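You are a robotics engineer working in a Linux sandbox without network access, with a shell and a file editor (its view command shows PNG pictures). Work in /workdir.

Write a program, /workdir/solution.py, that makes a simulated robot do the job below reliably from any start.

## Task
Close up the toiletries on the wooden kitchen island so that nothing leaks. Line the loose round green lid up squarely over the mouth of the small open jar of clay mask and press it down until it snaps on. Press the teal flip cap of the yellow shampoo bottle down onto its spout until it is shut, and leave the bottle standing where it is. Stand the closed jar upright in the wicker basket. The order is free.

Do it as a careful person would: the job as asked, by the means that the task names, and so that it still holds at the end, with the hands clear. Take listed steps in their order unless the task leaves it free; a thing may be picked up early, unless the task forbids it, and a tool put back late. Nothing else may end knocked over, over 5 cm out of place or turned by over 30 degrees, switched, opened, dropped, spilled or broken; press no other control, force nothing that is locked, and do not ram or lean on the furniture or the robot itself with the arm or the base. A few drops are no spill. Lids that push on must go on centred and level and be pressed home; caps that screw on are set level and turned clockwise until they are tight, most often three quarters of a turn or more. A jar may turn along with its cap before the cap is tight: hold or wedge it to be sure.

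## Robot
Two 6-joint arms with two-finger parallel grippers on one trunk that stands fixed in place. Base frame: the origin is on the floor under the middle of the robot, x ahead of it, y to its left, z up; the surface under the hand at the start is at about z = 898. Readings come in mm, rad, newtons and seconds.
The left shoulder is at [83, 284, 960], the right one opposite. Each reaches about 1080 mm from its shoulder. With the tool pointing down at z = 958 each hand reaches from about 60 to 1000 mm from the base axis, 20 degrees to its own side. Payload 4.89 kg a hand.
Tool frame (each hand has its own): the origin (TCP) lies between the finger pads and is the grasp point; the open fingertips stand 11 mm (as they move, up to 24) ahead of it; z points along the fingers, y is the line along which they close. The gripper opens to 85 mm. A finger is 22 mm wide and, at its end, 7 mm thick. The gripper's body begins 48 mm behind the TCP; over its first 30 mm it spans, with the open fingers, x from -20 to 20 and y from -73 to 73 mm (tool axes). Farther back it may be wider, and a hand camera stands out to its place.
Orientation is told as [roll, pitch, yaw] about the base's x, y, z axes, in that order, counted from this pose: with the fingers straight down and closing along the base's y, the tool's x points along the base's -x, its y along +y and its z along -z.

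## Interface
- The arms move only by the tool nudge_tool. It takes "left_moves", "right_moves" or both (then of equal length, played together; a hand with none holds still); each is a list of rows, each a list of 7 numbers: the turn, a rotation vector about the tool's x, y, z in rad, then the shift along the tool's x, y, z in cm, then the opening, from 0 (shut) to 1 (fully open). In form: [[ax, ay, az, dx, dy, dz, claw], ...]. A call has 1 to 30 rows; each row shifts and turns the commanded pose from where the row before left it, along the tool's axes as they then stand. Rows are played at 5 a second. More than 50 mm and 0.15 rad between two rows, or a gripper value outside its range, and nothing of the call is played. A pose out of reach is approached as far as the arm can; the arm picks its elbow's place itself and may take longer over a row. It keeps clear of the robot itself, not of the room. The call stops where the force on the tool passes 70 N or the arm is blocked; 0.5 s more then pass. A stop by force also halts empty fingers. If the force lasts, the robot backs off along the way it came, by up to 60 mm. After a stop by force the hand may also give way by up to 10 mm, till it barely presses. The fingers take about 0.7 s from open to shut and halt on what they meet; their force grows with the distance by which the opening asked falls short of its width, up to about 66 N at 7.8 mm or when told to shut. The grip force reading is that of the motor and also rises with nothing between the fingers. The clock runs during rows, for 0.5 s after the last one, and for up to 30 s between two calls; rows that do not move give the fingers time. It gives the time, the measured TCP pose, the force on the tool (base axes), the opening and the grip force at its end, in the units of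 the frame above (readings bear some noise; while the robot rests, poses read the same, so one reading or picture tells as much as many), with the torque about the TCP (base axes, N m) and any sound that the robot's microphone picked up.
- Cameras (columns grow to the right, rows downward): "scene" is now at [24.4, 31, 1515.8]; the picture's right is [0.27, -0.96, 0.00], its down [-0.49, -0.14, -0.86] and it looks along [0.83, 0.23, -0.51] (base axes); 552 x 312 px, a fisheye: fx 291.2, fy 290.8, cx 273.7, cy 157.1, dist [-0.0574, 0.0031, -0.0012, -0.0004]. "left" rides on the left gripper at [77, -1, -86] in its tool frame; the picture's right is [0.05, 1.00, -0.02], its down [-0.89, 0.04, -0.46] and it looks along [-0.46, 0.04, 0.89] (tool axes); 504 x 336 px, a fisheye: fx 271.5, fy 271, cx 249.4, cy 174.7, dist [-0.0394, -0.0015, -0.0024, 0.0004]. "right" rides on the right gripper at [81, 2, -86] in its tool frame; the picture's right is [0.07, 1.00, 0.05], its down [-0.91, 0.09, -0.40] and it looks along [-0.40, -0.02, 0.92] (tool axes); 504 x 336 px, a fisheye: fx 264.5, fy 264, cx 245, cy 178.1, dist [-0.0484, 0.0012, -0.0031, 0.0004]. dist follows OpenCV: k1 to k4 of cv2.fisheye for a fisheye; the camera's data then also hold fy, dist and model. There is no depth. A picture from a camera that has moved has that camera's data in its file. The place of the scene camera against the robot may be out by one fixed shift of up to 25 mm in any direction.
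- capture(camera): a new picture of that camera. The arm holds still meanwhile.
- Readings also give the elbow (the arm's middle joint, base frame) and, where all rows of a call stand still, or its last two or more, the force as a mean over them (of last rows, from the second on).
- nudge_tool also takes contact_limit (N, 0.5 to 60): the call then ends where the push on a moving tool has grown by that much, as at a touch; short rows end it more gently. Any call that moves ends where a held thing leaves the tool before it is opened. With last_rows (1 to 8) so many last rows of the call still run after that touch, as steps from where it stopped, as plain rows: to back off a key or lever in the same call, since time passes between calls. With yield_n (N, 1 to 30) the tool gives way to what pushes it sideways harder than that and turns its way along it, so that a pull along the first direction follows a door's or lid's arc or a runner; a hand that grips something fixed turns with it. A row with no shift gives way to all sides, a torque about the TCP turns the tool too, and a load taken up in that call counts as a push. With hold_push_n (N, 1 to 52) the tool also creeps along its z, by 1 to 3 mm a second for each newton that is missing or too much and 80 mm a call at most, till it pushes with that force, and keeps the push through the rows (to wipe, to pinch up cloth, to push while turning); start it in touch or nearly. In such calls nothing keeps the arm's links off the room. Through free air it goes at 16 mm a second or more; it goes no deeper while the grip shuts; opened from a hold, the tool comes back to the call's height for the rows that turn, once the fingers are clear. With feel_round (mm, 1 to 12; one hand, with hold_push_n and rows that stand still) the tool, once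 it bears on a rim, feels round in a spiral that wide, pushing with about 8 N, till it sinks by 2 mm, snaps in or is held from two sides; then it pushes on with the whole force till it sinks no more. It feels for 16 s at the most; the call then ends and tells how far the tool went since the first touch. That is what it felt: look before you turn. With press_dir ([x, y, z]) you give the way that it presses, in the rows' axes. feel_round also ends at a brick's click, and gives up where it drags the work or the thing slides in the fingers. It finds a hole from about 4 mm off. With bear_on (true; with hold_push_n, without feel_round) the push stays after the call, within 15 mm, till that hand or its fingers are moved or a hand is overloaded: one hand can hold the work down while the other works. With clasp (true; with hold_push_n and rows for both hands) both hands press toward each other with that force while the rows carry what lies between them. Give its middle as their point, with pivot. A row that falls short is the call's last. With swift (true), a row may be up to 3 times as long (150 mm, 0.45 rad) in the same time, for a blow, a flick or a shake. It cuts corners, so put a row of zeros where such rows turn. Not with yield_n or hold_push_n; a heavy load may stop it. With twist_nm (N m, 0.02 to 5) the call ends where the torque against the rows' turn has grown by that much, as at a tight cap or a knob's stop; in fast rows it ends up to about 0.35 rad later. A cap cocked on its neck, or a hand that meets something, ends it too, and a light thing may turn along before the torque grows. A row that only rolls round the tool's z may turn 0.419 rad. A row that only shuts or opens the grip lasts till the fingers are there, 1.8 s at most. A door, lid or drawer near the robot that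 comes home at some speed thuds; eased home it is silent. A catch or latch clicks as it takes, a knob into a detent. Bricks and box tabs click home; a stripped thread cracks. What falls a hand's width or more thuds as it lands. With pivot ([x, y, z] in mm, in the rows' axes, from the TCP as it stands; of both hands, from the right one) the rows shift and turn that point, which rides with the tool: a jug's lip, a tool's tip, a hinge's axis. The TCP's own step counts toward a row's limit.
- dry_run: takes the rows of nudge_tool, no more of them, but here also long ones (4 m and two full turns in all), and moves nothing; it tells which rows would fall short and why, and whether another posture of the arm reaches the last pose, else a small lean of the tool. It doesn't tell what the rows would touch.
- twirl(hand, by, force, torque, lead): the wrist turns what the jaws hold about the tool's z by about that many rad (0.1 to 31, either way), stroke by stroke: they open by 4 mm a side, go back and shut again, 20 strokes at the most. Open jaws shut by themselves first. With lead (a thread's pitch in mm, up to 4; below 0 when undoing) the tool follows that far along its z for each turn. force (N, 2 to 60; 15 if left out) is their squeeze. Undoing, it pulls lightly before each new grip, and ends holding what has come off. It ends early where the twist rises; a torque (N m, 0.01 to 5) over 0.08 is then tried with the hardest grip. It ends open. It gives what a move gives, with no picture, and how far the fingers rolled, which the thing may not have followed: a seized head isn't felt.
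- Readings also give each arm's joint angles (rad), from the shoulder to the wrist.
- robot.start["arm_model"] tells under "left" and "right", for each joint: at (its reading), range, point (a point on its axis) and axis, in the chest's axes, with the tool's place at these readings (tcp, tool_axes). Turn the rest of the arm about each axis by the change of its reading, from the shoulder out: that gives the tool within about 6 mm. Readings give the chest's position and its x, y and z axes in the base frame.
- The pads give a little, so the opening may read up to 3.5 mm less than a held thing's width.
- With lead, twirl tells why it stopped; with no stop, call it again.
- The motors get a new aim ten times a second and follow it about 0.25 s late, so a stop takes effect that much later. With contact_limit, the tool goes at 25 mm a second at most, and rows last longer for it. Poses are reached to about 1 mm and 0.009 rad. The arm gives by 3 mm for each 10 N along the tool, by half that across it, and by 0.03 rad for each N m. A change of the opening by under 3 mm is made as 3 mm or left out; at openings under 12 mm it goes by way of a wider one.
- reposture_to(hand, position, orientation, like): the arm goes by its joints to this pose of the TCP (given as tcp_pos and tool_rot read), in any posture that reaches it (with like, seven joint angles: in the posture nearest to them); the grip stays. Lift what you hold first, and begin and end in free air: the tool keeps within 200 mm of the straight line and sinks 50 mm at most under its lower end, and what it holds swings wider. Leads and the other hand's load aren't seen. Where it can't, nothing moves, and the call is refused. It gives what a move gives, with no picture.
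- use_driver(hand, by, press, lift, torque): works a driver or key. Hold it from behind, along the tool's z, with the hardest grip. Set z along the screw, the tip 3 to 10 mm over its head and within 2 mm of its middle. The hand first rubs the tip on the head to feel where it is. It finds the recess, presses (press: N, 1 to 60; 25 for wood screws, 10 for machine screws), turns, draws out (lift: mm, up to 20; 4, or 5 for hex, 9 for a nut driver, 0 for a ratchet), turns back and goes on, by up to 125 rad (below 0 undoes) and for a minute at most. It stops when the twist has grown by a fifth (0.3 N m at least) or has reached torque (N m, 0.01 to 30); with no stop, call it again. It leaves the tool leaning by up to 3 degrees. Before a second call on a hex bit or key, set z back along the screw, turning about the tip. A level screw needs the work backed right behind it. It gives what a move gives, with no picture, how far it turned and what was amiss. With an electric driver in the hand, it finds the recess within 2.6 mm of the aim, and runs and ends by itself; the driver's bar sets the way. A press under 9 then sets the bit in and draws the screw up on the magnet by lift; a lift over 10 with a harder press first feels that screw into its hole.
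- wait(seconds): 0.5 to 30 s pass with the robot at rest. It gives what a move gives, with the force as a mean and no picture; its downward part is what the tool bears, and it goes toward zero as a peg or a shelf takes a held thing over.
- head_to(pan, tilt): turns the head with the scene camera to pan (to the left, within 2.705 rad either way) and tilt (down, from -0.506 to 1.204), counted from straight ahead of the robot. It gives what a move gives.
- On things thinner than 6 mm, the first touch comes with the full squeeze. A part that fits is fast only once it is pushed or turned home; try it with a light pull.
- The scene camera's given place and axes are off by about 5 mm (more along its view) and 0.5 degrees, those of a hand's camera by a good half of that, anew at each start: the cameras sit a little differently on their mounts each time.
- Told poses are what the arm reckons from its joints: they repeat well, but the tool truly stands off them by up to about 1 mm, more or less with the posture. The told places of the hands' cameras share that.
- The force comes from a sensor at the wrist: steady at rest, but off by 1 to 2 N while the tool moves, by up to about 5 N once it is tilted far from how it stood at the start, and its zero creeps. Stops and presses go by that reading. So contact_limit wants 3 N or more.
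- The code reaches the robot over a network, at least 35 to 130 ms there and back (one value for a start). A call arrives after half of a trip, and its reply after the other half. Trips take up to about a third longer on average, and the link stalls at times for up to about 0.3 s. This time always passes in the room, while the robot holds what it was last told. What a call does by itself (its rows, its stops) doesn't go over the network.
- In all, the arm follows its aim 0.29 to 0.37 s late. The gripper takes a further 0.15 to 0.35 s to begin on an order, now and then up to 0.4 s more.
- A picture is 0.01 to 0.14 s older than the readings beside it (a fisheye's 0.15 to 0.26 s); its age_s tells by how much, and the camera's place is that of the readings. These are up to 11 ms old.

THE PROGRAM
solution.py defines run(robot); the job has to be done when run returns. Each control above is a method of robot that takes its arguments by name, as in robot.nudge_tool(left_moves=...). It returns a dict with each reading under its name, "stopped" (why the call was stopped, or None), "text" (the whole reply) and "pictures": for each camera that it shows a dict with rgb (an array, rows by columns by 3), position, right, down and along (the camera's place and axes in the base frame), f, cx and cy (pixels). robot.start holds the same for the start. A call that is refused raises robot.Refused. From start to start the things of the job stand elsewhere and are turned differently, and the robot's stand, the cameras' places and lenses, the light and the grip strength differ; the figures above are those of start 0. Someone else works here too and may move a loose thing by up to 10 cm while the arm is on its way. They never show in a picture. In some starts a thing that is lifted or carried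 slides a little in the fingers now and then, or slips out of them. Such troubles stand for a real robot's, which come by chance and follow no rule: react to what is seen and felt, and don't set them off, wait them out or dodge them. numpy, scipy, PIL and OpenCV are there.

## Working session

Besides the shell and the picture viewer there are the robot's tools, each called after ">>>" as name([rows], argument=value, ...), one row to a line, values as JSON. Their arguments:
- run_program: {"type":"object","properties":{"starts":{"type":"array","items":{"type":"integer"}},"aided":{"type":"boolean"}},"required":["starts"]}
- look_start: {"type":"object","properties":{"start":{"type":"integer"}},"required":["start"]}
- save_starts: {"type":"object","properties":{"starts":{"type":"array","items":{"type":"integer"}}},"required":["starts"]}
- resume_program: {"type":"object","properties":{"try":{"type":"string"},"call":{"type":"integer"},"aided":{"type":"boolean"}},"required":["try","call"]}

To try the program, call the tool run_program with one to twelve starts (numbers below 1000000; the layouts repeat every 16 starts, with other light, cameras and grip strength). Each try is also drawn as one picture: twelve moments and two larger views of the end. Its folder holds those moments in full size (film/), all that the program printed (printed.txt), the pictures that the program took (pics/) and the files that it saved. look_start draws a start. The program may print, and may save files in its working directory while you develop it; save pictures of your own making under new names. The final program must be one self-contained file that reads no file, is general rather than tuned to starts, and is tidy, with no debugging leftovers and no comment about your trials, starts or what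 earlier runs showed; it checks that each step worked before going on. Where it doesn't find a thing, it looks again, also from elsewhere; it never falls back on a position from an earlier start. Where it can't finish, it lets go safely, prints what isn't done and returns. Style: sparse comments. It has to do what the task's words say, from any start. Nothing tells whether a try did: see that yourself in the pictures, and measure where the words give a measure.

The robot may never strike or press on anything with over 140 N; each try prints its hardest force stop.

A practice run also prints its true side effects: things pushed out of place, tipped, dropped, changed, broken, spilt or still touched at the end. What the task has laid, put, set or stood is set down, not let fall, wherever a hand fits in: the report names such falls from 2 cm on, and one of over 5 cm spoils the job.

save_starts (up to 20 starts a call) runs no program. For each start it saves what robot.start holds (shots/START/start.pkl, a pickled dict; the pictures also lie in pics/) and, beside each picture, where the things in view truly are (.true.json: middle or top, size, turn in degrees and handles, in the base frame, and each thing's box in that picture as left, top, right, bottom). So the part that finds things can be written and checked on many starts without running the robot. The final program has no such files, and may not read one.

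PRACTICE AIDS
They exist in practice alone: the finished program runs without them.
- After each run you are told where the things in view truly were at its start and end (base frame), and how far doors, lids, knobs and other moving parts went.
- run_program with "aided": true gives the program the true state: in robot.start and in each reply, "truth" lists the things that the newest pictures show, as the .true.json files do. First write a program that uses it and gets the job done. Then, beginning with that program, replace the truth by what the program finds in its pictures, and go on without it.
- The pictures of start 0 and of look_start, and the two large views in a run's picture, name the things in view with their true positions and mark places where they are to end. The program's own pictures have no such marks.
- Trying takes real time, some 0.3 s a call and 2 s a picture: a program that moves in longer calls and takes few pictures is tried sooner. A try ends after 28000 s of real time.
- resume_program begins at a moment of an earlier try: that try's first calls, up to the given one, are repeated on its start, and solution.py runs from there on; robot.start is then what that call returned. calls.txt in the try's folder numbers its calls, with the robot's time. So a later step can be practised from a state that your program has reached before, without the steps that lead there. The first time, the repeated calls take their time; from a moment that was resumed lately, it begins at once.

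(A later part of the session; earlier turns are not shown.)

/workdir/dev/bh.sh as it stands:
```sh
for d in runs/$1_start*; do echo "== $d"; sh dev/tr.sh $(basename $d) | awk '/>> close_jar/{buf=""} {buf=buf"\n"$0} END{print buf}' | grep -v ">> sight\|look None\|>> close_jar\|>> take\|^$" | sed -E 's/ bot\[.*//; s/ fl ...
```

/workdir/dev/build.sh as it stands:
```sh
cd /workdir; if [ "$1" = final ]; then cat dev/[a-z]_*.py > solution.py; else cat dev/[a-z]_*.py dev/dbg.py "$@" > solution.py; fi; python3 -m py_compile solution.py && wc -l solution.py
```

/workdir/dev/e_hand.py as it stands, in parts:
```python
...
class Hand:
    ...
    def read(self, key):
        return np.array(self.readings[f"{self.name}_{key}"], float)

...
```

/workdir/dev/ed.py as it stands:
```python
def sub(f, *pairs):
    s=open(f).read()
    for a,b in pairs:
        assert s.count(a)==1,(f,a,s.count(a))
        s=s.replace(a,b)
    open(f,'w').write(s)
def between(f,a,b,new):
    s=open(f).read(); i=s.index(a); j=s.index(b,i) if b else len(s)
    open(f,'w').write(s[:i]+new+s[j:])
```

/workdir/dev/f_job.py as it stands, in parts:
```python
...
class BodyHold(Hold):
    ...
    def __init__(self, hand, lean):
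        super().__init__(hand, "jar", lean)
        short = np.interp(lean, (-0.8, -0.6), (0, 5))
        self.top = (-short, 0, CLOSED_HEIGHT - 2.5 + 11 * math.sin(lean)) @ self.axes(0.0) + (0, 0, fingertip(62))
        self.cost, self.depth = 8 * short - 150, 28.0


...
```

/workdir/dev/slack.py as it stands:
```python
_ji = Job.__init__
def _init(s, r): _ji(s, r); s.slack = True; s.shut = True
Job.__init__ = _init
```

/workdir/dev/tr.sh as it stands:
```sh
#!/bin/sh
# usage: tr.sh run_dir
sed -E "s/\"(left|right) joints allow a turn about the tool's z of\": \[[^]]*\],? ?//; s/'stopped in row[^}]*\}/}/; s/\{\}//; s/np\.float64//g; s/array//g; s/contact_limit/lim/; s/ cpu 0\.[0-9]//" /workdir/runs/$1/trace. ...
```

>>> run_program(starts=[240,241,242,243,244,245,246,247,248,249,250,251], aided=true)

```text
start 240: the program ran to its end; ended at 311 s after 167 calls; force stops 0; side effects: none; picture: runs/043_start240/film.png
truly, at the start (base frame, mm): clay mask jar middle [736.0, 425.0, 922.0], turned -27.0 degrees; junior shampoo bottle flip lid middle [875.0, 423.0, 1112.0], turned to 110.0 degrees (shut 0.0, open 150.0); cart basket top [870.0, 35.0, 904.0], turned -26.0 degrees; lid middle [540.0, 51.0, 903.0], turned -35.0 degrees
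truly, at the end (base frame, mm): clay mask jar middle [901.0, 79.0, 928.0], turned -11.0 degrees; junior shampoo bottle flip lid middle [855.0, 398.0, 1098.0], turned to -0.0 degrees (shut 0.0, open 150.0); cart basket top [870.0, 35.0, 904.0], turned -26.0 degrees
truly, parts that move: junior shampoo bottle flip lid turns from 0 (shut) to 150 (open) degrees: 110 at the start, -0 to 110 on the way, -0 at the end; left island basket slides from 0 (shut) to 240 (open) mm: 0 at the start, 0 to 0 on the way, 0 at the end; right island basket slides from 0 (shut) to 240 (open) mm: 0 at the start, 0 to 0 on the way, 0 at the end
Done.

start 241: the program ran to its end; ended at 328 s after 177 calls; force stops 0; side effects: none; picture: runs/043_start241/film.png
truly, at the start (base frame, mm): clay mask jar middle [581.0, -213.0, 931.0], turned 61.0 degrees; junior shampoo bottle flip lid middle [910.0, 16.0, 1116.0], turned to 129.9 degrees (shut 0.0, open 150.0); cart basket top [842.0, -405.0, 912.0], turned -148.0 degrees; lid middle [567.0, -104.0, 911.0], turned -49.0 degrees
truly, at the end (base frame, mm): clay mask jar middle [840.0, -336.0, 937.0], turned 121.0 degrees; junior shampoo bottle flip lid middle [883.0, -10.0, 1107.0], turned to -0.0 degrees (shut 0.0, open 150.0); cart basket top [842.0, -405.0, 912.0], turned -148.0 degrees
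truly, parts that move: junior shampoo bottle flip lid turns from 0 (shut) to 150 (open) degrees: 129.9 at the start, -0 to 129.9 on the way, -0 at the end; left island basket slides from 0 (shut) to 240 (open) mm: 0 at the start, 0 to 0 on the way, 0 at the end; right island basket slides from 0 (shut) to 240 (open) mm: 0 at the start, 0 to 0 on the way, 0 at the end
Done.

start 242: the program ran to its end; ended at 328 s after 174 calls; force stops 0; side effects: none; picture: runs/043_start242/film.png
truly, at the start (base frame, mm): clay mask jar middle [720.0, 40.0, 932.0], turned 52.0 degrees; junior shampoo bottle flip lid middle [965.0, 239.0, 1122.0], turned to 106.6 degrees (shut 0.0, open 150.0); cart basket top [930.0, -261.0, 913.0], turned -142.0 degrees; lid middle [584.0, -41.0, 912.0], turned -46.0 degrees
truly, at the end (base frame, mm): clay mask jar middle [888.0, -240.0, 938.0], turned 37.0 degrees; junior shampoo bottle flip lid middle [942.0, 219.0, 1107.0], turned to -0.0 degrees (shut 0.0, open 150.0)
truly, parts that move: junior shampoo bottle flip lid turns from 0 (shut) to 150 (open) degrees: 106.6 at the start, -0 to 106.6 on the way, -0 at the end; left island basket slides from 0 (shut) to 240 (open) mm: 0 at the start, 0 to 0 on the way, 0 at the end; right island basket slides from 0 (shut) to 240 (open) mm: 0 at the start, 0 to 0 on the way, 0 at the end
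Done.

start 243: the program ran to its end; ended at 335 s after 177 calls; force stops 0; side effects: none; picture: runs/043_start243/film.png
truly, at the start (base frame, mm): clay mask jar middle [815.0, 282.0, 919.0], turned 177.0 degrees; junior shampoo bottle flip lid middle [968.0, 288.0, 1104.0], turned to 129.7 degrees (shut 0.0, open 150.0); cart basket top [1006.0, -247.0, 900.0], turned -138.0 degrees; lid middle [570.0, -45.0, 899.0], turned -47.0 degrees; peach soda can middle [695.0, -324.0, 956.0], turned -32.0 degrees
truly, at the end (base frame, mm): clay mask jar middle [984.0, -178.0, 925.0], turned -168.0 degrees; junior shampoo bottle flip lid middle [941.0, 262.0, 1095.0], turned to -0.0 degrees (shut 0.0, open 150.0)
truly, parts that move: junior shampoo bottle flip lid turns from 0 (shut) to 150 (open) degrees: 129.7 at the start, -0 to 129.7 on the way, -0 at the end; left island basket slides from 0 (shut) to 240 (open) mm: 0 at the start, 0 to 0 on the way, 0 at the end; right island basket slides from 0 (shut) to 240 (open) mm: 0 at the start, 0 to 0 on the way, 0 at the end
Done.

start 244: the program ran to its end; ended at 324 s after 183 calls; force stops 0; side effects: none; picture: runs/043_start244/film.png
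truly, at the start (base frame, mm): clay mask jar middle [653.0, -119.0, 917.0], turned -74.0 degrees; junior shampoo bottle flip lid middle [856.0, 63.0, 1101.0], turned to 131.2 degrees (shut 0.0, open 150.0); cart basket top [912.0, -259.0, 899.0], turned 120.0 degrees; spaghetti box middle [676.0, 113.0, 1023.0], turned -115.0 degrees; lid middle [530.0, -87.0, 897.0], turned -46.0 degrees
truly, at the end (base frame, mm): clay mask jar middle [888.0, -287.0, 923.0], turned -119.0 degrees; junior shampoo bottle flip lid middle [828.0, 39.0, 1093.0], turned to -0.0 degrees (shut 0.0, open 150.0); cart basket top [912.0, -259.0, 899.0], turned 120.0 degrees
truly, parts that move: junior shampoo bottle flip lid turns from 0 (shut) to 150 (open) degrees: 131.2 at the start, -0 to 131.2 on the way, -0 at the end; left island basket slides from 0 (shut) to 240 (open) mm: 0 at the start, 0 to 0 on the way, 0 at the end; right island basket slides from 0 (shut) to 240 (open) mm: 0 at the start, 0 to 0 on the way, 0 at the end
Done.

start 245: the program ran to its end; ended at 351 s after 192 calls; force stops 0; side effects: none; picture: runs/043_start245/film.png
truly, at the start (base frame, mm): clay mask jar middle [710.0, 116.0, 921.0], turned 6.0 degrees; junior shampoo bottle flip lid middle [912.0, 59.0, 1101.0], turned to 146.3 degrees (shut 0.0, open 150.0); cart basket top [802.0, -231.0, 903.0], turned -141.0 degrees; lid middle [558.0, -60.0, 902.0], turned -45.0 degrees
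truly, at the end (base frame, mm): clay mask jar middle [777.0, -159.0, 927.0], turned 161.0 degrees; junior shampoo bottle flip lid middle [883.0, 32.0, 1097.0], turned to -0.0 degrees (shut 0.0, open 150.0); cart basket top [802.0, -231.0, 903.0], turned -141.0 degrees
truly, parts that move: junior shampoo bottle flip lid turns from 0 (shut) to 150 (open) degrees: 146.3 at the start, -0 to 146.3 on the way, -0 at the end; left island basket slides from 0 (shut) to 240 (open) mm: 0 at the start, 0 to 0 on the way, 0 at the end; right island basket slides from 0 (shut) to 240 (open) mm: 0 at the start, 0 to 0 on the way, 0 at the end
Done.

start 246: the program ran to its end; ended at 441 s after 256 calls; force stops 0; side effects: none; picture: runs/043_start246/film.png
truly, at the start (base frame, mm): clay mask jar middle [585.0, 203.0, 916.0], turned 109.0 degrees; junior shampoo bottle flip lid middle [726.0, 396.0, 1095.0], turned to 148.3 degrees (shut 0.0, open 150.0); lid middle [580.0, 83.0, 897.0], turned -33.0 degrees; junior shampoo bottle middle [701.0, 364.0, 989.0], turned -38.0 degrees
truly, at the end (base frame, mm): clay mask jar middle [952.0, -32.0, 922.0], turned 154.0 degrees; junior shampoo bottle flip lid middle [701.0, 363.0, 1092.0], turned to -0.0 degrees (shut 0.0, open 150.0); cart basket top [985.0, -47.0, 898.0], turned 164.0 degrees
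truly, parts that move: junior shampoo bottle flip lid turns from 0 (shut) to 150 (open) degrees: 148.3 at the start, -0 to 148.3 on the way, -0 at the end; left island basket slides from 0 (shut) to 240 (open) mm: 0 at the start, 0 to 0 on the way, 0 at the end; right island basket slides from 0 (shut) to 240 (open) mm: 0 at the start, 0 to 0 on the way, 0 at the end
Trouble in trying to stand the closed jar in the basket: the lid came off the jar
Done.

start 247: the program ran to its end; ended at 357 s after 186 calls; force stops 0; side effects: none; picture: runs/043_start247/film.png
truly, at the start (base frame, mm): clay mask jar middle [838.0, 124.0, 934.0], turned 86.0 degrees; junior shampoo bottle flip lid middle [924.0, 222.0, 1113.0], turned to 148.0 degrees (shut 0.0, open 150.0); lid middle [532.0, -78.0, 914.0], turned -45.0 degrees
truly, at the end (base frame, mm): clay mask jar middle [920.0, -304.0, 940.0], turned 56.0 degrees; junior shampoo bottle flip lid middle [896.0, 197.0, 1109.0], turned to -0.0 degrees (shut 0.0, open 150.0)
truly, parts that move: junior shampoo bottle flip lid turns from 0 (shut) to 150 (open) degrees: 148 at the start, -0 to 148 on the way, -0 at the end; left island basket slides from 0 (shut) to 240 (open) mm: 0 at the start, 0 to 0 on the way, 0 at the end; right island basket slides from 0 (shut) to 240 (open) mm: 0 at the start, 0 to 0 on the way, 0 at the end
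Done.

start 248: the program ran to its end; ended at 336 s after 190 calls; force stops 0; side effects: none; picture: runs/043_start248/film.png
truly, at the start (base frame, mm): clay mask jar middle [681.0, -222.0, 924.0], turned 177.0 degrees; junior shampoo bottle flip lid middle [875.0, -32.0, 1108.0], turned to 132.7 degrees (shut 0.0, open 150.0)
truly, at the end (base frame, mm): clay mask jar middle [857.0, -417.0, 930.0], turned 147.0 degrees; junior shampoo bottle flip lid middle [845.0, -55.0, 1100.0], turned to -0.0 degrees (shut 0.0, open 150.0); cart basket top [866.0, -376.0, 905.0], turned -48.0 degrees
truly, parts that move: junior shampoo bottle flip lid turns from 0 (shut) to 150 (open) degrees: 132.7 at the start, -0 to 132.7 on the way, -0 at the end; left island basket slides from 0 (shut) to 240 (open) mm: 0 at the start, 0 to 0 on the way, 0 at the end; right island basket slides from 0 (shut) to 240 (open) mm: 0 at the start, 0 to 0 on the way, 0 at the end
Done.

start 249: the program ran to its end; ended at 330 s after 164 calls; force stops 0; side effects: none; picture: runs/043_start249/film.png
truly, at the start (base frame, mm): clay mask jar middle [685.0, 128.0, 932.0], turned -59.0 degrees; junior shampoo bottle flip lid middle [894.0, 74.0, 1118.0], turned to 124.3 degrees (shut 0.0, open 150.0); lid middle [559.0, -67.0, 912.0], turned -42.0 degrees; chili can middle [676.0, -64.0, 962.0], turned 45.0 degrees
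truly, at the end (base frame, mm): clay mask jar middle [1001.0, -160.0, 938.0], turned -16.0 degrees; junior shampoo bottle flip lid middle [869.0, 48.0, 1107.0], turned to -0.0 degrees (shut 0.0, open 150.0)
truly, parts that move: junior shampoo bottle flip lid turns from 0 (shut) to 150 (open) degrees: 124.3 at the start, -0 to 124.3 on the way, -0 at the end; left island basket slides from 0 (shut) to 240 (open) mm: 0 at the start, 0 to 0 on the way, 0 at the end; right island basket slides from 0 (shut) to 240 (open) mm: 0 at the start, 0 to 0 on the way, 0 at the end
Done.

start 250: the program ran to its end; ended at 344 s after 191 calls; force stops 0; side effects: none; picture: runs/043_start250/film.png
truly, at the start (base frame, mm): clay mask jar middle [624.0, -181.0, 921.0], turned 176.0 degrees; junior shampoo bottle flip lid middle [947.0, 61.0, 1112.0], turned to 103.3 degrees (shut 0.0, open 150.0); cart basket top [1020.0, -274.0, 902.0], turned 49.0 degrees; pies and tarts cookbook middle [795.0, 162.0, 1022.0], turned -108.0 degrees; lid middle [602.0, -45.0, 901.0], turned -54.0 degrees
truly, at the end (base frame, mm): junior shampoo bottle flip lid middle [925.0, 42.0, 1097.0], turned to -0.0 degrees (shut 0.0, open 150.0); cart basket top [1020.0, -274.0, 902.0], turned 49.0 degrees
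truly, parts that move: junior shampoo bottle flip lid turns from 0 (shut) to 150 (open) degrees: 103.3 at the start, -0 to 103.3 on the way, -0 at the end; left island basket slides from 0 (shut) to 240 (open) mm: 0 at the start, 0 to 0 on the way, 0 at the end; right island basket slides from 0 (shut) to 240 (open) mm: 0 at the start, 0 to 0 on the way, 0 at the end
Done.

start 251: the program ran to its end; ended at 301 s after 170 calls; force stops 0; side effects: none; picture: runs/043_start251/film.png
truly, at the start (base frame, mm): clay mask jar middle [535.0, 273.0, 917.0], turned 82.0 degrees; junior shampoo bottle flip lid middle [679.0, 414.0, 1101.0], turned to 131.4 degrees (shut 0.0, open 150.0); cart basket top [767.0, -72.0, 898.0], turned 76.0 degrees; junior shampoo bottle middle [656.0, 384.0, 990.0], turned -38.0 degrees; lid middle [544.0, 86.0, 897.0], turned -33.0 degrees
truly, at the end (base frame, mm): clay mask jar middle [729.0, -65.0, 923.0], turned 37.0 degrees; junior shampoo bottle flip lid middle [656.0, 384.0, 1092.0], turned to -0.0 degrees (shut 0.0, open 150.0)
truly, parts that move: junior shampoo bottle flip lid turns from 0 (shut) to 150 (open) degrees: 131.4 at the start, -0 to 131.4 on the way, -0 at the end; left island basket slides from 0 (shut) to 240 (open) mm: 0 at the start, 0 to 0 on the way, 0 at the end; right island basket slides from 0 (shut) to 240 (open) mm: 0 at the start, 0 to 0 on the way, 0 at the end
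Done.
```

```bash
cd /workdir && sh dev/tr.sh 043_start246 | grep -B32 -A22 "'pop" | grep -v ">> sight\|look None" | sed -E 's/ bot\[.*//; s/ flap\[.*//' | cut -c1-200; sh dev/tr.sh 043_start246 | grep "best_hold\|snap" | cut -c1-140; sh dev/tr.sh 043_start250 | grep pic | tail -1 | cut -c1-100; grep -l leant runs/043*/trace.txt
```

```text
134 pic 35 lid[602.0, 264.0, 1058.0] t1 jar[585.0, 203.0, 916.0] t0
  >> look (([0.8, 0.5, 9.1]), ([  0.6,  -0.5, -57.3]), ([ 601.1,  264. , 1061.3]))
135 t235 l 19 {'lim': 8} [596.2 251.5 980.6] F [0.3 0.7 0.5] w 72.0 76  
137 pic 36 lid[596.0, 251.0, 968.0] t1 jar[585.0, 203.0, 916.0] t0
  >> look (([0.7, 0.4, 9.3]), ([  0.8,  -0.6, -57.3]), ([595.7, 250.8, 971.5]))
138 t240 l 16 {'lim': 5} [584.6 204.6 963.8] F [ 0.6 -0.3  0.6] w 72.0 77  
139 t241 l 1  [584.5 204.7 963.9] F [ 0.5 -0.1  0.8] w 72.0 77  
140 t242 l 1  [584.4 203.8 963.7] F [ 0.4 -0.3  0.9] w 72.0 77  
141 t243 l 1  [584.4 203.8 963.7] F [ 0.4 -0.2  1. ] w 72.0 77  
142 t244 l 1  [584.3 204.8 963.9] F [ 0.2 -0.6  0.8] w 72.0 77  
143 t246 l 12 {'lim': 4} [584.6 204.7 958.2] F [-0.2  1.4  1.4] w 72.0 77  stopped in row 7 (left hand): touch
144 t251 l 1 {'hold_push_n': 8, 'feel_round': 3, 'press_dir': [-0.012149457709493931, 0.00912660640658293, 0.9998845412010641]} [586.1 206.  952.9] F [0.6 0.3 1.4] w 72.0 78 {'the left tool went since
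  >> seat_lid True
145 t252 l 1  [586.1 206.1 952.9] F [0.3 0.1 0.6] w 85.2 0  
146 t254 l 6  [ 585.8  205.9 1037.6] F [0.5 0.4 0. ] w 85.2 0  
  >> put_lid_on None cpu 1.3
  >> close_jar None cpu 1.3
  >> best_hold ('left', 'jar', -0.6, 0.0, 28.0)
  >> best_hold ('left', 'jar', -0.6, 0.0, 28.0)
147 t257 l 5  [ 585.7  220.8 1054.1] F [-0.4 -0.4  0.2] w 85.2 0  
149 pic 37 lid[586.0, 206.0, 940.0] t0 jar[586.0, 206.0, 916.0] t0
150 t262 l 14 {'lim': 8} [586.  220.7 983.8] F [ 0.4 -0.2  1. ] w 85.2 0  
152 pic 38 lid[586.0, 206.0, 940.0] t0 jar[586.0, 206.0, 916.0] t0
153 t269 l 23 {'lim': 4} [584.7 221.2 915.6] F [-0.6 -0.1  0.9] w 85.2 0  
154 t271 l 1  [584.6 221.3 915.8] F [-0.6  0.2  1.2] w 62.1 77 {'heard': 'pop'} 
155 t275 l 14  [ 584.2  221.7 1025.2] F [-0.4  0.1 -1.6] w 62.1 77  
157 pic 39 lid[584.0, 205.0, 1050.0] t0 jar[585.0, 205.0, 1026.0] t0
  !! look the lid came off the jar 
  !! take the lid came off the jar 
  !! stow_jar the lid came off the jar 
158 t277 l 4  [ 584.2  221.7 1077.8] F [-0.8 -0.1 -1.5] w 62.1 76  
159 t280 l 5  [ 524.2  143.5 1022.4] F [-0.3  0.2 -1.5] w 62.1 76  
161 pic 40 lid[520.0, 127.0, 1047.0] t1 jar[520.0, 128.0, 1023.0] t1
  >> look (([ 28.5,  -0. , -14.2]), ([ 32.4,   0. , -47.3]), ([ 520. ,  128.3, 1050.2]))
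162 t285 l 19 {'lim': 6} [524.5 143.4 933.2] F [-0.6 -0.1 -0.4] w 62.1 76  
164 pic 41 lid[520.0, 127.0, 957.0] t1 jar[520.0, 127.0, 933.0] t1
  >> look (([ 28.5,  -0. , -14.2]), ([ 32.4,   0. , -47.3]), ([520.3, 128.1, 960.7]))
165 t290 l 18 {'lim': 4} [524.2 143.6 916. ] F [ 0.  -0.3  0.8] w 62.1 76  stopped in row 12 (left hand): touch
166 t291 l 1  [524.1 143.7 915.9] F [-0.6 -0.2  0.4] w 85.2 0 {'heard': 'snap'} 
167 t293 l 8  [ 523.8  143.  1021.7] F [-0.1  0.   0.8] w 85.2 0  
169 pic 42 lid[519.0, 127.0, 940.0] t0 jar[520.0, 128.0, 916.0] t0
  !! set_down the jar does not stand where it was set 
  >> back_off None
170 t299 l 16  [ 329.4  518.3 1340.6] F [-0.2  0.3  0. ] w 85.2 0  
171 t302 l 11  [ 476.8  209.8 1232. ] F [ 0.1 -0.1  0.4] w 85.2 0  
  >> best_hold ('left', 'lid', 0.0, 0.0, 0.0)
  >> best_hold ('left', 'lid', 0.0, 0.0, 0.0)
144 t251 l 1 {'hold_push_n': 8, 'feel_round': 3, 'press_dir': [-0.012149457709493931, 0.00912660640658293, 0.9998845412010641]} [586.1 206. 
  >> best_hold ('left', 'jar', -0.6, 0.0, 28.0)
  >> best_hold ('left', 'jar', -0.6, 0.0, 28.0)
166 t291 l 1  [524.1 143.7 915.9] F [-0.6 -0.2  0.4] w 85.2 0 {'heard': 'snap'} 
  >> best_hold ('right', 'jar', -0.6, 0.0, 28.0)
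  >> best_hold ('right', 'jar', -0.6, 0.0, 28.0)
190 pic 45 lid[984.0, -256.0, 951.0] t0 jar[984.0, -256.0, 927.0] t0 bot[925.0, 42.0, 994.0] t0 flap
```

```bash
cd /workdir && python3 - <<'EOF'
exec(open('dev/ed.py').read())
sub('dev/f_job.py',('short = np.interp(lean, (-0.8, -0.6), (0, 5))','short = np.interp(lean, (-0.9, -0.6), (0, 7.5))'),
('8 * short - 150, 28.0','short ** 2 - 170, 28.0'))
EOF
sh dev/build.sh dev/slack.py
```

```text
1650 solution.py
```

>>> run_program(starts=[246,234,252,254,255,9,231,253], aided=true)

```text
start 246: the program ran to its end; ended at 191 s after 109 calls; force stops 0; side effects: none; picture: runs/044_start246/film.png
truly, at the start (base frame, mm): clay mask jar middle [585.0, 203.0, 916.0], turned 109.0 degrees; junior shampoo bottle flip lid middle [726.0, 396.0, 1095.0], turned to 148.3 degrees (shut 0.0, open 150.0); lid middle [580.0, 83.0, 897.0], turned -33.0 degrees; junior shampoo bottle middle [701.0, 364.0, 989.0], turned -38.0 degrees
truly, at the end (base frame, mm): junior shampoo bottle flip lid middle [726.0, 396.0, 1095.0], turned to 148.3 degrees (shut 0.0, open 150.0); cart basket top [985.0, -47.0, 898.0], turned 164.0 degrees
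truly, parts that move: junior shampoo bottle flip lid turns from 0 (shut) to 150 (open) degrees: 148.3 at the start, 148.3 to 148.3 on the way, 148.3 at the end; right island basket slides from 0 (shut) to 240 (open) mm: 0 at the start, 0 to 0 on the way, 0 at the end; left island basket slides from 0 (shut) to 240 (open) mm: 0 at the start, 0 to 0 on the way, 0 at the end
Done.

start 234: the program ran to its end; ended at 190 s after 108 calls; force stops 0; side effects: none; picture: runs/044_start234/film.png
truly, at the start (base frame, mm): clay mask jar middle [624.0, -181.0, 921.0], turned 176.0 degrees; junior shampoo bottle flip lid middle [947.0, 61.0, 1112.0], turned to 103.3 degrees (shut 0.0, open 150.0); cart basket top [1020.0, -274.0, 902.0], turned 49.0 degrees
truly, at the end (base frame, mm): clay mask jar middle [1000.0, -206.0, 927.0], turned -139.0 degrees; junior shampoo bottle flip lid middle [947.0, 61.0, 1112.0], turned to 103.3 degrees (shut 0.0, open 150.0); cart basket top [1020.0, -274.0, 902.0], turned 49.0 degrees
truly, parts that move: junior shampoo bottle flip lid turns from 0 (shut) to 150 (open) degrees: 103.3 at the start, 103.3 to 103.3 on the way, 103.3 at the end; right island basket slides from 0 (shut) to 240 (open) mm: 0 at the start, 0 to 0 on the way, 0 at the end; left island basket slides from 0 (shut) to 240 (open) mm: 0 at the start, 0 to 0 on the way, 0 at the end
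Done.

start 252: the program ran to its end; ended at 213 s after 122 calls; force stops 0; side effects: none; picture: runs/044_start252/film.png
truly, at the start (base frame, mm): clay mask jar middle [600.0, 63.0, 928.0], turned -166.0 degrees; junior shampoo bottle flip lid middle [787.0, 264.0, 1118.0], turned to 105.8 degrees (shut 0.0, open 150.0); lid middle [523.0, -13.0, 908.0], turned -40.0 degrees; brown sugar canister middle [655.0, -216.0, 988.0], turned -86.0 degrees
truly, at the end (base frame, mm): clay mask jar middle [953.0, 0.0, 933.0], turned -84.0 degrees; junior shampoo bottle flip lid middle [787.0, 264.0, 1118.0], turned to 105.8 degrees (shut 0.0, open 150.0); cart basket top [989.0, -55.0, 909.0], turned 123.0 degrees
truly, parts that move: junior shampoo bottle flip lid turns from 0 (shut) to 150 (open) degrees: 105.8 at the start, 105.8 to 105.8 on the way, 105.8 at the end; right island basket slides from 0 (shut) to 240 (open) mm: 0 at the start, 0 to 0 on the way, 0 at the end; left island basket slides from 0 (shut) to 240 (open) mm: 0 at the start, 0 to 0 on the way, 0 at the end
Done.

start 254: the program ran to its end; ended at 208 s after 111 calls; force stops 0; side effects: none; picture: runs/044_start254/film.png
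truly, at the start (base frame, mm): clay mask jar middle [670.0, 180.0, 931.0], turned -163.0 degrees; junior shampoo bottle flip lid middle [930.0, 346.0, 1121.0], turned to 104.9 degrees (shut 0.0, open 150.0); cart basket top [991.0, -124.0, 912.0], turned 47.0 degrees; lid middle [584.0, -3.0, 911.0], turned -41.0 degrees; chickpeas can middle [648.0, -212.0, 961.0], turned -58.0 degrees
truly, at the end (base frame, mm): clay mask jar middle [952.0, -48.0, 937.0], turned 152.0 degrees; junior shampoo bottle flip lid middle [930.0, 346.0, 1121.0], turned to 104.9 degrees (shut 0.0, open 150.0)
truly, parts that move: junior shampoo bottle flip lid turns from 0 (shut) to 150 (open) degrees: 104.9 at the start, 104.9 to 104.9 on the way, 104.9 at the end; right island basket slides from 0 (shut) to 240 (open) mm: 0 at the start, 0 to 0 on the way, 0 at the end; left island basket slides from 0 (shut) to 240 (open) mm: 0 at the start, 0 to 0 on the way, 0 at the end
Done.

start 255: the program ran to its end; ended at 187 s after 104 calls; force stops 0; side effects: none; picture: runs/044_start255/film.png
truly, at the start (base frame, mm): clay mask jar middle [525.0, 93.0, 932.0], turned 58.0 degrees; junior shampoo bottle flip lid middle [782.0, 293.0, 1113.0], turned to 138.9 degrees (shut 0.0, open 150.0); junior shampoo bottle middle [756.0, 264.0, 1004.0], turned -42.0 degrees
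truly, at the end (base frame, mm): clay mask jar middle [957.0, 66.0, 937.0], turned 136.0 degrees; junior shampoo bottle flip lid middle [782.0, 293.0, 1113.0], turned to 138.9 degrees (shut 0.0, open 150.0); cart basket top [977.0, 58.0, 913.0], turned -90.0 degrees
truly, parts that move: junior shampoo bottle flip lid turns from 0 (shut) to 150 (open) degrees: 138.9 at the start, 138.9 to 138.9 on the way, 138.9 at the end; right island basket slides from 0 (shut) to 240 (open) mm: 0 at the start, 0 to 0 on the way, 0 at the end; left island basket slides from 0 (shut) to 240 (open) mm: 0 at the start, 0 to 0 on the way, 0 at the end
Done.

start 9: the program ran to its end; ended at 260 s after 125 calls; force stops 0; side effects: none; picture: runs/044_start9/film.png
truly, at the start (base frame, mm): clay mask jar middle [685.0, 128.0, 932.0], turned -59.0 degrees; junior shampoo bottle flip lid middle [894.0, 74.0, 1118.0], turned to 124.3 degrees (shut 0.0, open 150.0); lid middle [559.0, -67.0, 912.0], turned -42.0 degrees; chili can middle [676.0, -64.0, 962.0], turned 45.0 degrees
truly, at the end (base frame, mm): clay mask jar middle [1000.0, -160.0, 938.0], turned -17.0 degrees; junior shampoo bottle flip lid middle [894.0, 74.0, 1118.0], turned to 124.3 degrees (shut 0.0, open 150.0)
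truly, parts that move: junior shampoo bottle flip lid turns from 0 (shut) to 150 (open) degrees: 124.3 at the start, 124.3 to 124.3 on the way, 124.3 at the end; right island basket slides from 0 (shut) to 240 (open) mm: 0 at the start, 0 to 0 on the way, 0 at the end; left island basket slides from 0 (shut) to 240 (open) mm: 0 at the start, 0 to 0 on the way, 0 at the end
Done.

start 231: the program ran to its end; ended at 219 s after 114 calls; force stops 0; side effects: none; picture: runs/044_start231/film.png
truly, at the start (base frame, mm): clay mask jar middle [838.0, 124.0, 934.0], turned 86.0 degrees; junior shampoo bottle flip lid middle [924.0, 222.0, 1113.0], turned to 148.1 degrees (shut 0.0, open 150.0); lid middle [532.0, -78.0, 914.0], turned -45.0 degrees
truly, at the end (base frame, mm): clay mask jar middle [920.0, -272.0, 940.0], turned 53.0 degrees; junior shampoo bottle flip lid middle [924.0, 222.0, 1113.0], turned to 148.1 degrees (shut 0.0, open 150.0)
truly, parts that move: junior shampoo bottle flip lid turns from 0 (shut) to 150 (open) degrees: 148.1 at the start, 148.1 to 148.1 on the way, 148.1 at the end; right island basket slides from 0 (shut) to 240 (open) mm: 0 at the start, 0 to 0 on the way, 0 at the end; left island basket slides from 0 (shut) to 240 (open) mm: 0 at the start, 0 to 0 on the way, 0 at the end
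Done.

start 253: the program ran to its end; ended at 231 s after 122 calls; force stops 0; side effects: none; picture: runs/044_start253/film.png
truly, at the start (base frame, mm): clay mask jar middle [723.0, -13.0, 925.0], turned -12.0 degrees; junior shampoo bottle flip lid middle [982.0, -46.0, 1107.0], turned to 139.2 degrees (shut 0.0, open 150.0); pineapple can middle [621.0, -246.0, 955.0], turned 84.0 degrees; lid middle [600.0, -121.0, 905.0], turned -47.0 degrees; sliced beets can middle [765.0, -163.0, 955.0], turned 106.0 degrees
truly, at the end (base frame, mm): clay mask jar middle [888.0, -496.0, 931.0], turned -66.0 degrees; junior shampoo bottle flip lid middle [982.0, -46.0, 1107.0], turned to 139.2 degrees (shut 0.0, open 150.0); cart basket top [908.0, -431.0, 906.0], turned 139.0 degrees
truly, parts that move: junior shampoo bottle flip lid turns from 0 (shut) to 150 (open) degrees: 139.2 at the start, 139.2 to 139.2 on the way, 139.2 at the end; right island basket slides from 0 (shut) to 240 (open) mm: 0 at the start, 0 to 0 on the way, 0 at the end; left island basket slides from 0 (shut) to 240 (open) mm: 0 at the start, 0 to 0 on the way, 0 at the end
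Done.
```

```bash
cd /workdir && sh dev/bh.sh 044 22 | grep "==\|best_hold\|pic\|look\|heard\|touch" | sed -E 's/, \(\[[^]]*\]\)\)$//' | awk '/pic/{printf "%s ", $NF; next} {print}' | cut -c1-120
```

```text
== runs/044_start231
  >> best_hold ('right', 'jar', -0.5, 0.0, 0.0)
t0 t0   >> look (([ 2.1, -0.3, -1.1]), ([ 27.9,   0.4, -50. ])
t1   >> look (([ 2.1, -0. , -1.1]), ([ 27.6,  -0.1, -50.2])
t1   >> look (([ 2.1, -0. , -1.2]), ([ 27.5,  -0.1, -50.3])
107 t207 r 17 {'lim': 4} [ 919.4 -272.7  966. ] F [ 1.8 -0.2  1.2] w 70.5 25  row 14 : touch
t0 t0 == runs/044_start234
  >> best_hold ('right', 'jar', -0.7, 0.0, 28.0)
t0   >> look (([30.7,  0.1, -9.7]), ([ 36.8,   0.3, -44. ])
t1   >> look (([30.7, -0. , -9.7]), ([ 36.6,   0.7, -44. ])
t1   >> look (([30.7, -0. , -9.7]), ([ 36.9,   0.5, -43.8])
101 t177 r 18 {'lim': 4} [ 995.9 -223.7  927.5] F [-1.1 -0.5 -3.1] w 61.2 85  row 15 : touch
t0 t0 == runs/044_start246
  >> best_hold ('right', 'jar', -0.6, 0.0, 28.0)
t0   >> look (([ 30.3,  -0.2, -13.8]), ([ 31.4,   0.3, -47.9])
t1   >> look (([ 30.6,  -0.4, -13.8]), ([ 31.5,  -0. , -47.8])
t1   >> look (([ 30.6,  -0.3, -13.8]), ([ 31.9,   0.5, -47.6])
102 t177 r 18 {'lim': 4} [947.8 -50.4 921.1] F [ 0.7 -0.2  1.2] w 62.1 75  row 15 : touch
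t0 t0 == runs/044_start252
  >> best_hold ('right', 'jar', -0.65, 0.0, 28.0)
t0   >> look (([ 30.6,  -0. , -11.2]), ([ 34.5,   0.4, -45.7])
t1   >> look (([ 30.8,  -0. , -11.1]), ([ 34. ,   0.4, -46.1])
t4   >> look (([ 32.7,   0.1, -10. ]), ([ 36.1,   0.6, -44.5])
115 t200 r 19 {'lim': 4} [943.5 -15.7 933. ] F [0.5 0.3 1.5] w 61.2 46  row 14 : touch
t0 t0 == runs/044_start253
  >> best_hold ('right', 'jar', -0.8, 0.0, 28.0)
t0 t0   >> look (([31.6,  0.2, -8.6]), ([ 41.1,   0.1, -40. ])
t0   >> look (([31.6,  0.3, -8.7]), ([ 41.2,   0.2, -39.8])
t0   >> look (([31.6,  0.2, -8.8]), ([ 41.2,  -0.1, -39.8])
115 t218 r 18 {'lim': 4} [ 892.5 -480.9  929.9] F [ 2.5  0.4 -1.4] w 62.0 50  row 12 : touch
t0 t0 == runs/044_start254
  >> best_hold ('right', 'jar', -0.6, 0.0, 28.0)
t0 t0   >> look (([ 30.2,   0.5, -13.1]), ([ 30.7,   0.2, -48.4])
t5   >> look (([ 31.2,   0.3, -11.7]), ([ 34.4,   0.2, -45.8])
t1   >> look (([ 31.2,   0.3, -11.7]), ([ 34.5,  -0. , -45.7])
104 t195 r 17 {'lim': 4} [947.6 -65.8 936.3] F [ 1.  -0.2  0.5] w 61.2 26  row 15 : touch
t0 t0 == runs/044_start255
  >> best_hold ('right', 'jar', -0.6, 0.0, 28.0)
t0   >> look (([ 31. ,  -0.4, -12.2]), ([ 32.2,  -0.1, -47.4])
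t1   >> look (([ 33.4,  -0.6, -10.6]), ([ 32.3,  -0.2, -47.4])
t2   >> look (([ 35. ,  -0.6, -10. ]), ([ 33.7,   0.1, -46.3])
97 t172 r 18 {'lim': 4} [937.   47.8 937.1] F [-0.2 -0.3  1.2] w 58.8 36  row 15 : touch
t0 t0 == runs/044_start9
  >> best_hold ('right', 'jar', -0.6, 0.0, 28.0)
t0 t0   >> look (([ 30.2,  -0.1, -13.8]), ([ 30.8,   0.1, -48.3])
t2   >> look (([ 30.3,  -0. , -13.9]), ([ 30.7,   0.3, -48.4])
t2   >> look (([ 30.2,  -0.1, -13.9]), ([ 30.8,   0.2, -48.3])
118 t246 r 18 {'lim': 4} [ 991.1 -175.6  936.4] F [ 0.1 -1.1  1.3] w 61.2 32  row 12 : touch
t0 t0 
```

```bash
cd /workdir && python3 - <<'EOF'
exec(open('dev/ed.py').read())
sub('dev/f_job.py',('short = np.interp(lean, (-0.9, -0.6), (0, 7.5))','''# A steep hand must stop short to clear the rim, which leaves less of the pads on the jar.
        short = np.interp(lean, (-0.82, -0.6), (0, 4.6))'''),
('short ** 2 - 170, 28.0','5 * short ** 2 - 220, 28.0'))
EOF
sh dev/build.sh dev/slack.py
cat > dev/bh2.sh <<'EOF'
sh dev/bh.sh $1 24 | grep "==\|best_hold\|pic\|look\|heard\|touch" | sed -E 's/, \(\[[^]]*\]\), \(\[[^]]*\]\)\)$//; s/  >> look \(\(//; s/^[0-9]+ t[0-9]+ . [0-9]+ .*F \[/F[/' | awk '/==/{printf "\n"} /pic/{printf "%s ", $NF; next} {printf "%s ", $0}' | tr -s ' ' | cut -c1-260
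EOF
```

```text
1651 solution.py
```

>>> run_program(starts=[246,252,254,255,249,268,271,266], aided=true)

```text
start 246: the program ran to its end; ended at 200 s after 108 calls; force stops 0; side effects: none; picture: runs/045_start246/film.png
truly, at the start (base frame, mm): clay mask jar middle [585.0, 203.0, 916.0], turned 109.0 degrees; junior shampoo bottle flip lid middle [726.0, 396.0, 1095.0], turned to 148.3 degrees (shut 0.0, open 150.0); lid middle [580.0, 83.0, 897.0], turned -33.0 degrees; junior shampoo bottle middle [701.0, 364.0, 989.0], turned -38.0 degrees
truly, at the end (base frame, mm): junior shampoo bottle flip lid middle [726.0, 396.0, 1095.0], turned to 148.3 degrees (shut 0.0, open 150.0)
truly, parts that move: junior shampoo bottle flip lid turns from 0 (shut) to 150 (open) degrees: 148.3 at the start, 148.3 to 148.3 on the way, 148.3 at the end; right island basket slides from 0 (shut) to 240 (open) mm: 0 at the start, 0 to 0 on the way, 0 at the end; left island basket slides from 0 (shut) to 240 (open) mm: 0 at the start, 0 to 0 on the way, 0 at the end
Done.

start 252: the program ran to its end; ended at 233 s after 123 calls; force stops 0; side effects: none; picture: runs/045_start252/film.png
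truly, at the start (base frame, mm): clay mask jar middle [600.0, 63.0, 928.0], turned -166.0 degrees; junior shampoo bottle flip lid middle [787.0, 264.0, 1118.0], turned to 105.8 degrees (shut 0.0, open 150.0); lid middle [523.0, -13.0, 908.0], turned -40.0 degrees; brown sugar canister middle [655.0, -216.0, 988.0], turned -86.0 degrees
truly, at the end (base frame, mm): clay mask jar middle [968.0, -32.0, 933.0], turned -123.0 degrees; junior shampoo bottle flip lid middle [787.0, 264.0, 1118.0], turned to 105.8 degrees (shut 0.0, open 150.0); cart basket top [989.0, -55.0, 909.0], turned 123.0 degrees
truly, parts that move: junior shampoo bottle flip lid turns from 0 (shut) to 150 (open) degrees: 105.8 at the start, 105.8 to 105.8 on the way, 105.8 at the end; right island basket slides from 0 (shut) to 240 (open) mm: 0 at the start, 0 to 0 on the way, 0 at the end; left island basket slides from 0 (shut) to 240 (open) mm: 0 at the start, 0 to 0 on the way, 0 at the end
Done.

start 254: the program ran to its end; ended at 205 s after 108 calls; force stops 0; side effects: none; picture: runs/045_start254/film.png
truly, at the start (base frame, mm): clay mask jar middle [670.0, 180.0, 931.0], turned -163.0 degrees; junior shampoo bottle flip lid middle [930.0, 346.0, 1121.0], turned to 104.9 degrees (shut 0.0, open 150.0); cart basket top [991.0, -124.0, 912.0], turned 47.0 degrees; lid middle [584.0, -3.0, 911.0], turned -41.0 degrees; chickpeas can middle [648.0, -212.0, 961.0], turned -58.0 degrees
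truly, at the end (base frame, mm): clay mask jar middle [920.0, -48.0, 937.0], turned 167.0 degrees; junior shampoo bottle flip lid middle [930.0, 346.0, 1121.0], turned to 104.9 degrees (shut 0.0, open 150.0)
truly, parts that move: junior shampoo bottle flip lid turns from 0 (shut) to 150 (open) degrees: 104.9 at the start, 104.9 to 104.9 on the way, 104.9 at the end; right island basket slides from 0 (shut) to 240 (open) mm: 0 at the start, 0 to 0 on the way, 0 at the end; left island basket slides from 0 (shut) to 240 (open) mm: 0 at the start, 0 to 0 on the way, 0 at the end
Done.

start 255: the program ran to its end; ended at 188 s after 104 calls; force stops 0; side effects: none; picture: runs/045_start255/film.png
truly, at the start (base frame, mm): clay mask jar middle [525.0, 93.0, 932.0], turned 58.0 degrees; junior shampoo bottle flip lid middle [782.0, 293.0, 1113.0], turned to 138.9 degrees (shut 0.0, open 150.0); junior shampoo bottle middle [756.0, 264.0, 1004.0], turned -42.0 degrees
truly, at the end (base frame, mm): clay mask jar middle [937.0, 63.0, 937.0], turned 148.0 degrees; junior shampoo bottle flip lid middle [782.0, 293.0, 1113.0], turned to 138.9 degrees (shut 0.0, open 150.0); cart basket top [977.0, 58.0, 913.0], turned -90.0 degrees
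truly, parts that move: junior shampoo bottle flip lid turns from 0 (shut) to 150 (open) degrees: 138.9 at the start, 138.9 to 138.9 on the way, 138.9 at the end; right island basket slides from 0 (shut) to 240 (open) mm: 0 at the start, 0 to 0 on the way, 0 at the end; left island basket slides from 0 (shut) to 240 (open) mm: 0 at the start, 0 to 0 on the way, 0 at the end
Done.

start 249: the program ran to its end; ended at 339 s after 186 calls; force stops 0; side effects: none; picture: runs/045_start249/film.png
truly, at the start (base frame, mm): clay mask jar middle [685.0, 128.0, 932.0], turned -59.0 degrees; junior shampoo bottle flip lid middle [894.0, 74.0, 1118.0], turned to 124.3 degrees (shut 0.0, open 150.0); lid middle [559.0, -67.0, 912.0], turned -42.0 degrees; chili can middle [676.0, -64.0, 962.0], turned 45.0 degrees
truly, at the end (base frame, mm): clay mask jar middle [984.0, -143.0, 938.0], turned -1.0 degrees; junior shampoo bottle flip lid middle [894.0, 74.0, 1118.0], turned to 124.3 degrees (shut 0.0, open 150.0); cart basket top [1024.0, -182.0, 913.0], turned 151.0 degrees
truly, parts that move: junior shampoo bottle flip lid turns from 0 (shut) to 150 (open) degrees: 124.3 at the start, 124.3 to 124.3 on the way, 124.3 at the end; right island basket slides from 0 (shut) to 240 (open) mm: 0 at the start, 0 to 0 on the way, 0 at the end; left island basket slides from 0 (shut) to 240 (open) mm: 0 at the start, 0 to 0 on the way, 0 at the end
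Trouble in trying to stand the closed jar in the basket: there is no room to set the jar down
Done.

start 268: the program ran to its end; ended at 957 s after 589 calls; force stops 0; side effects: none; picture: runs/045_start268/film.png
truly, at the start (base frame, mm): clay mask jar middle [600.0, 63.0, 928.0], turned -166.0 degrees; junior shampoo bottle flip lid middle [787.0, 264.0, 1118.0], turned to 105.8 degrees (shut 0.0, open 150.0); mug middle [641.0, 218.0, 950.0], turned -68.0 degrees; lid middle [523.0, -13.0, 908.0], turned -40.0 degrees; junior shampoo bottle middle [767.0, 241.0, 1000.0], turned -42.0 degrees; brown sugar canister middle [655.0, -216.0, 988.0], turned -86.0 degrees
truly, at the end (base frame, mm): clay mask jar middle [488.0, -32.0, 928.0], turned -137.0 degrees; junior shampoo bottle flip lid middle [787.0, 264.0, 1118.0], turned to 105.8 degrees (shut 0.0, open 150.0); cart basket top [989.0, -55.0, 909.0], turned 123.0 degrees
truly, parts that move: junior shampoo bottle flip lid turns from 0 (shut) to 150 (open) degrees: 105.8 at the start, 105.8 to 105.8 on the way, 105.8 at the end; right island basket slides from 0 (shut) to 240 (open) mm: 0 at the start, 0 to 0 on the way, 0 at the end; left island basket slides from 0 (shut) to 240 (open) mm: 0 at the start, 0 to 0 on the way, 0 at the end
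Trouble in trying to stand the closed jar in the basket: the lid came off the jar
Trouble in trying to stand the closed jar in the basket: the lid came off the jar
Trouble in trying to stand the closed jar in the basket: the lid came off the jar
Trouble in trying to stand the closed jar in the basket: the lid came off the jar
Trouble in trying to snap the lid on the jar: the lid came off the jar
Trouble in trying to stand the closed jar in the basket: the lid came off the jar
Not done: snap the lid on the jar; stand the closed jar in the basket

start 271: the program ran to its end; ended at 214 s after 121 calls; force stops 0; side effects: none; picture: runs/045_start271/film.png
truly, at the start (base frame, mm): clay mask jar middle [525.0, 93.0, 932.0], turned 58.0 degrees; junior shampoo bottle flip lid middle [782.0, 293.0, 1113.0], turned to 138.9 degrees (shut 0.0, open 150.0); lid middle [590.0, -14.0, 912.0], turned -44.0 degrees
truly, at the end (base frame, mm): junior shampoo bottle flip lid middle [782.0, 293.0, 1113.0], turned to 138.9 degrees (shut 0.0, open 150.0); cart basket top [977.0, 58.0, 913.0], turned -90.0 degrees
truly, parts that move: junior shampoo bottle flip lid turns from 0 (shut) to 150 (open) degrees: 138.9 at the start, 138.9 to 138.9 on the way, 138.9 at the end; right island basket slides from 0 (shut) to 240 (open) mm: 0 at the start, 0 to 0 on the way, 0 at the end; left island basket slides from 0 (shut) to 240 (open) mm: 0 at the start, 0 to 0 on the way, 0 at the end
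Done.

start 266: the program ran to its end; ended at 361 s after 213 calls; force stops 0; side effects: none; picture: runs/045_start266/film.png
truly, at the start (base frame, mm): clay mask jar middle [624.0, -181.0, 921.0], turned 176.0 degrees; junior shampoo bottle flip lid middle [947.0, 61.0, 1112.0], turned to 103.3 degrees (shut 0.0, open 150.0); cart basket top [1020.0, -274.0, 902.0], turned 49.0 degrees; lid middle [602.0, -45.0, 901.0], turned -54.0 degrees
truly, at the end (base frame, mm): clay mask jar middle [1001.0, -209.0, 927.0], turned -95.0 degrees; junior shampoo bottle flip lid middle [947.0, 61.0, 1112.0], turned to 103.3 degrees (shut 0.0, open 150.0); cart basket top [1020.0, -274.0, 902.0], turned 49.0 degrees
truly, parts that move: junior shampoo bottle flip lid turns from 0 (shut) to 150 (open) degrees: 103.3 at the start, 103.3 to 103.3 on the way, 103.3 at the end; right island basket slides from 0 (shut) to 240 (open) mm: 0 at the start, 0 to 0 on the way, 0 at the end; left island basket slides from 0 (shut) to 240 (open) mm: 0 at the start, 0 to 0 on the way, 0 at the end
Trouble in trying to stand the closed jar in the basket: the lid came off the jar
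Done.
```

```bash
cd /workdir && sh dev/bh2.sh 045; grep -l "leant\|'pop" runs/045*/trace.txt
```

```text
== runs/045_start246 >> best_hold ('left', 'jar', -0.65, 0.0, 28.0) t0 t1 [ 29. , 0. , -12.9]) t1 [ 28.9, 0.2, -13. ]) t1 [ 28.9, 0.1, -13. ]) F[-0.9 0. 1.8] w 62.1 74 row 11 : touch t0 t0 
== runs/045_start249 >> best_hold ('right', 'jar', -0.7, 0.0, 28.0) t0 t1 [ 29.5, 0.2, -12.1]) t1 [ 29.7, 0.1, -11.9]) t1 [ 29.7, 0.1, -12. ]) F[-0.6 -0.4 1.1] w 61.6 84 row 14 : touch t0 
== runs/045_start252 >> best_hold ('right', 'jar', -0.6, 0.0, 28.0) t1 [ 30.3, -0.1, -13.2]) t1 [ 30.5, -0.3, -13.1]) t6 [ 32.4, -0. , -12.4]) F[1. 0.5 1.6] w 61.2 42 row 13 : touch t0 t0 
== runs/045_start254 >> best_hold ('right', 'jar', -0.7, 0.0, 28.0) t0 t0 [ 29.2, 0.5, -11.9]) t2 [ 29.1, 0.4, -11.9]) t1 [ 29.3, 0.3, -11.8]) F[ 0.8 0.1 -0.1] w 61.2 25 row 17 : touch t0 t0 
== runs/045_start255 >> best_hold ('right', 'jar', -0.65, 0.0, 28.0) t0 [ 29. , -0.1, -12.8]) t0 [ 28.8, -0.1, -12.7]) t1 [ 28.9, -0.1, -12.7]) F[ 0. -0.4 0.3] w 61.9 36 row 12 : touch t0 t0 
== runs/045_start266 >> best_hold ('right', 'jar', -0.7, 0.0, 28.0) t1 [ 29.8, -0.3, -12.5]) t1 [ 29.9, -0.2, -12.5]) t1 [ 29.8, -0.2, -12.6]) F[-0.7 -0.3 0.1] w 61.2 39 row 14 : touch t0 t0 
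== runs/045_start268 >> best_hold ('right', 'jar', -0.65, 0.0, 28.0) t0 !! look the lid came off the jar t0 [ 29.5, -0. , -14.1]) t0 [ 29.5, -0. , -14.1]) F[-0.3 -1. 3.2] w 61.9 88 row 13 : touch F[ 0. -0.7 2.8] w 85.0 0 {'heard': 'snap'} t0 
== runs/045_start271 >> best_hold ('right', 'jar', -0.6, 0.0, 28.0) t0 [ 29.2, 0.6, -14.1]) t1 [ 29.3, 0.5, -14.1]) t1 [ 29.4, 0.4, -14.1]) F[-2.3 -0.1 0.1] w 61.6 76 row 10 : touch t0 t0 
runs/045_start266/trace.txt
runs/045_start268/trace.txt
```

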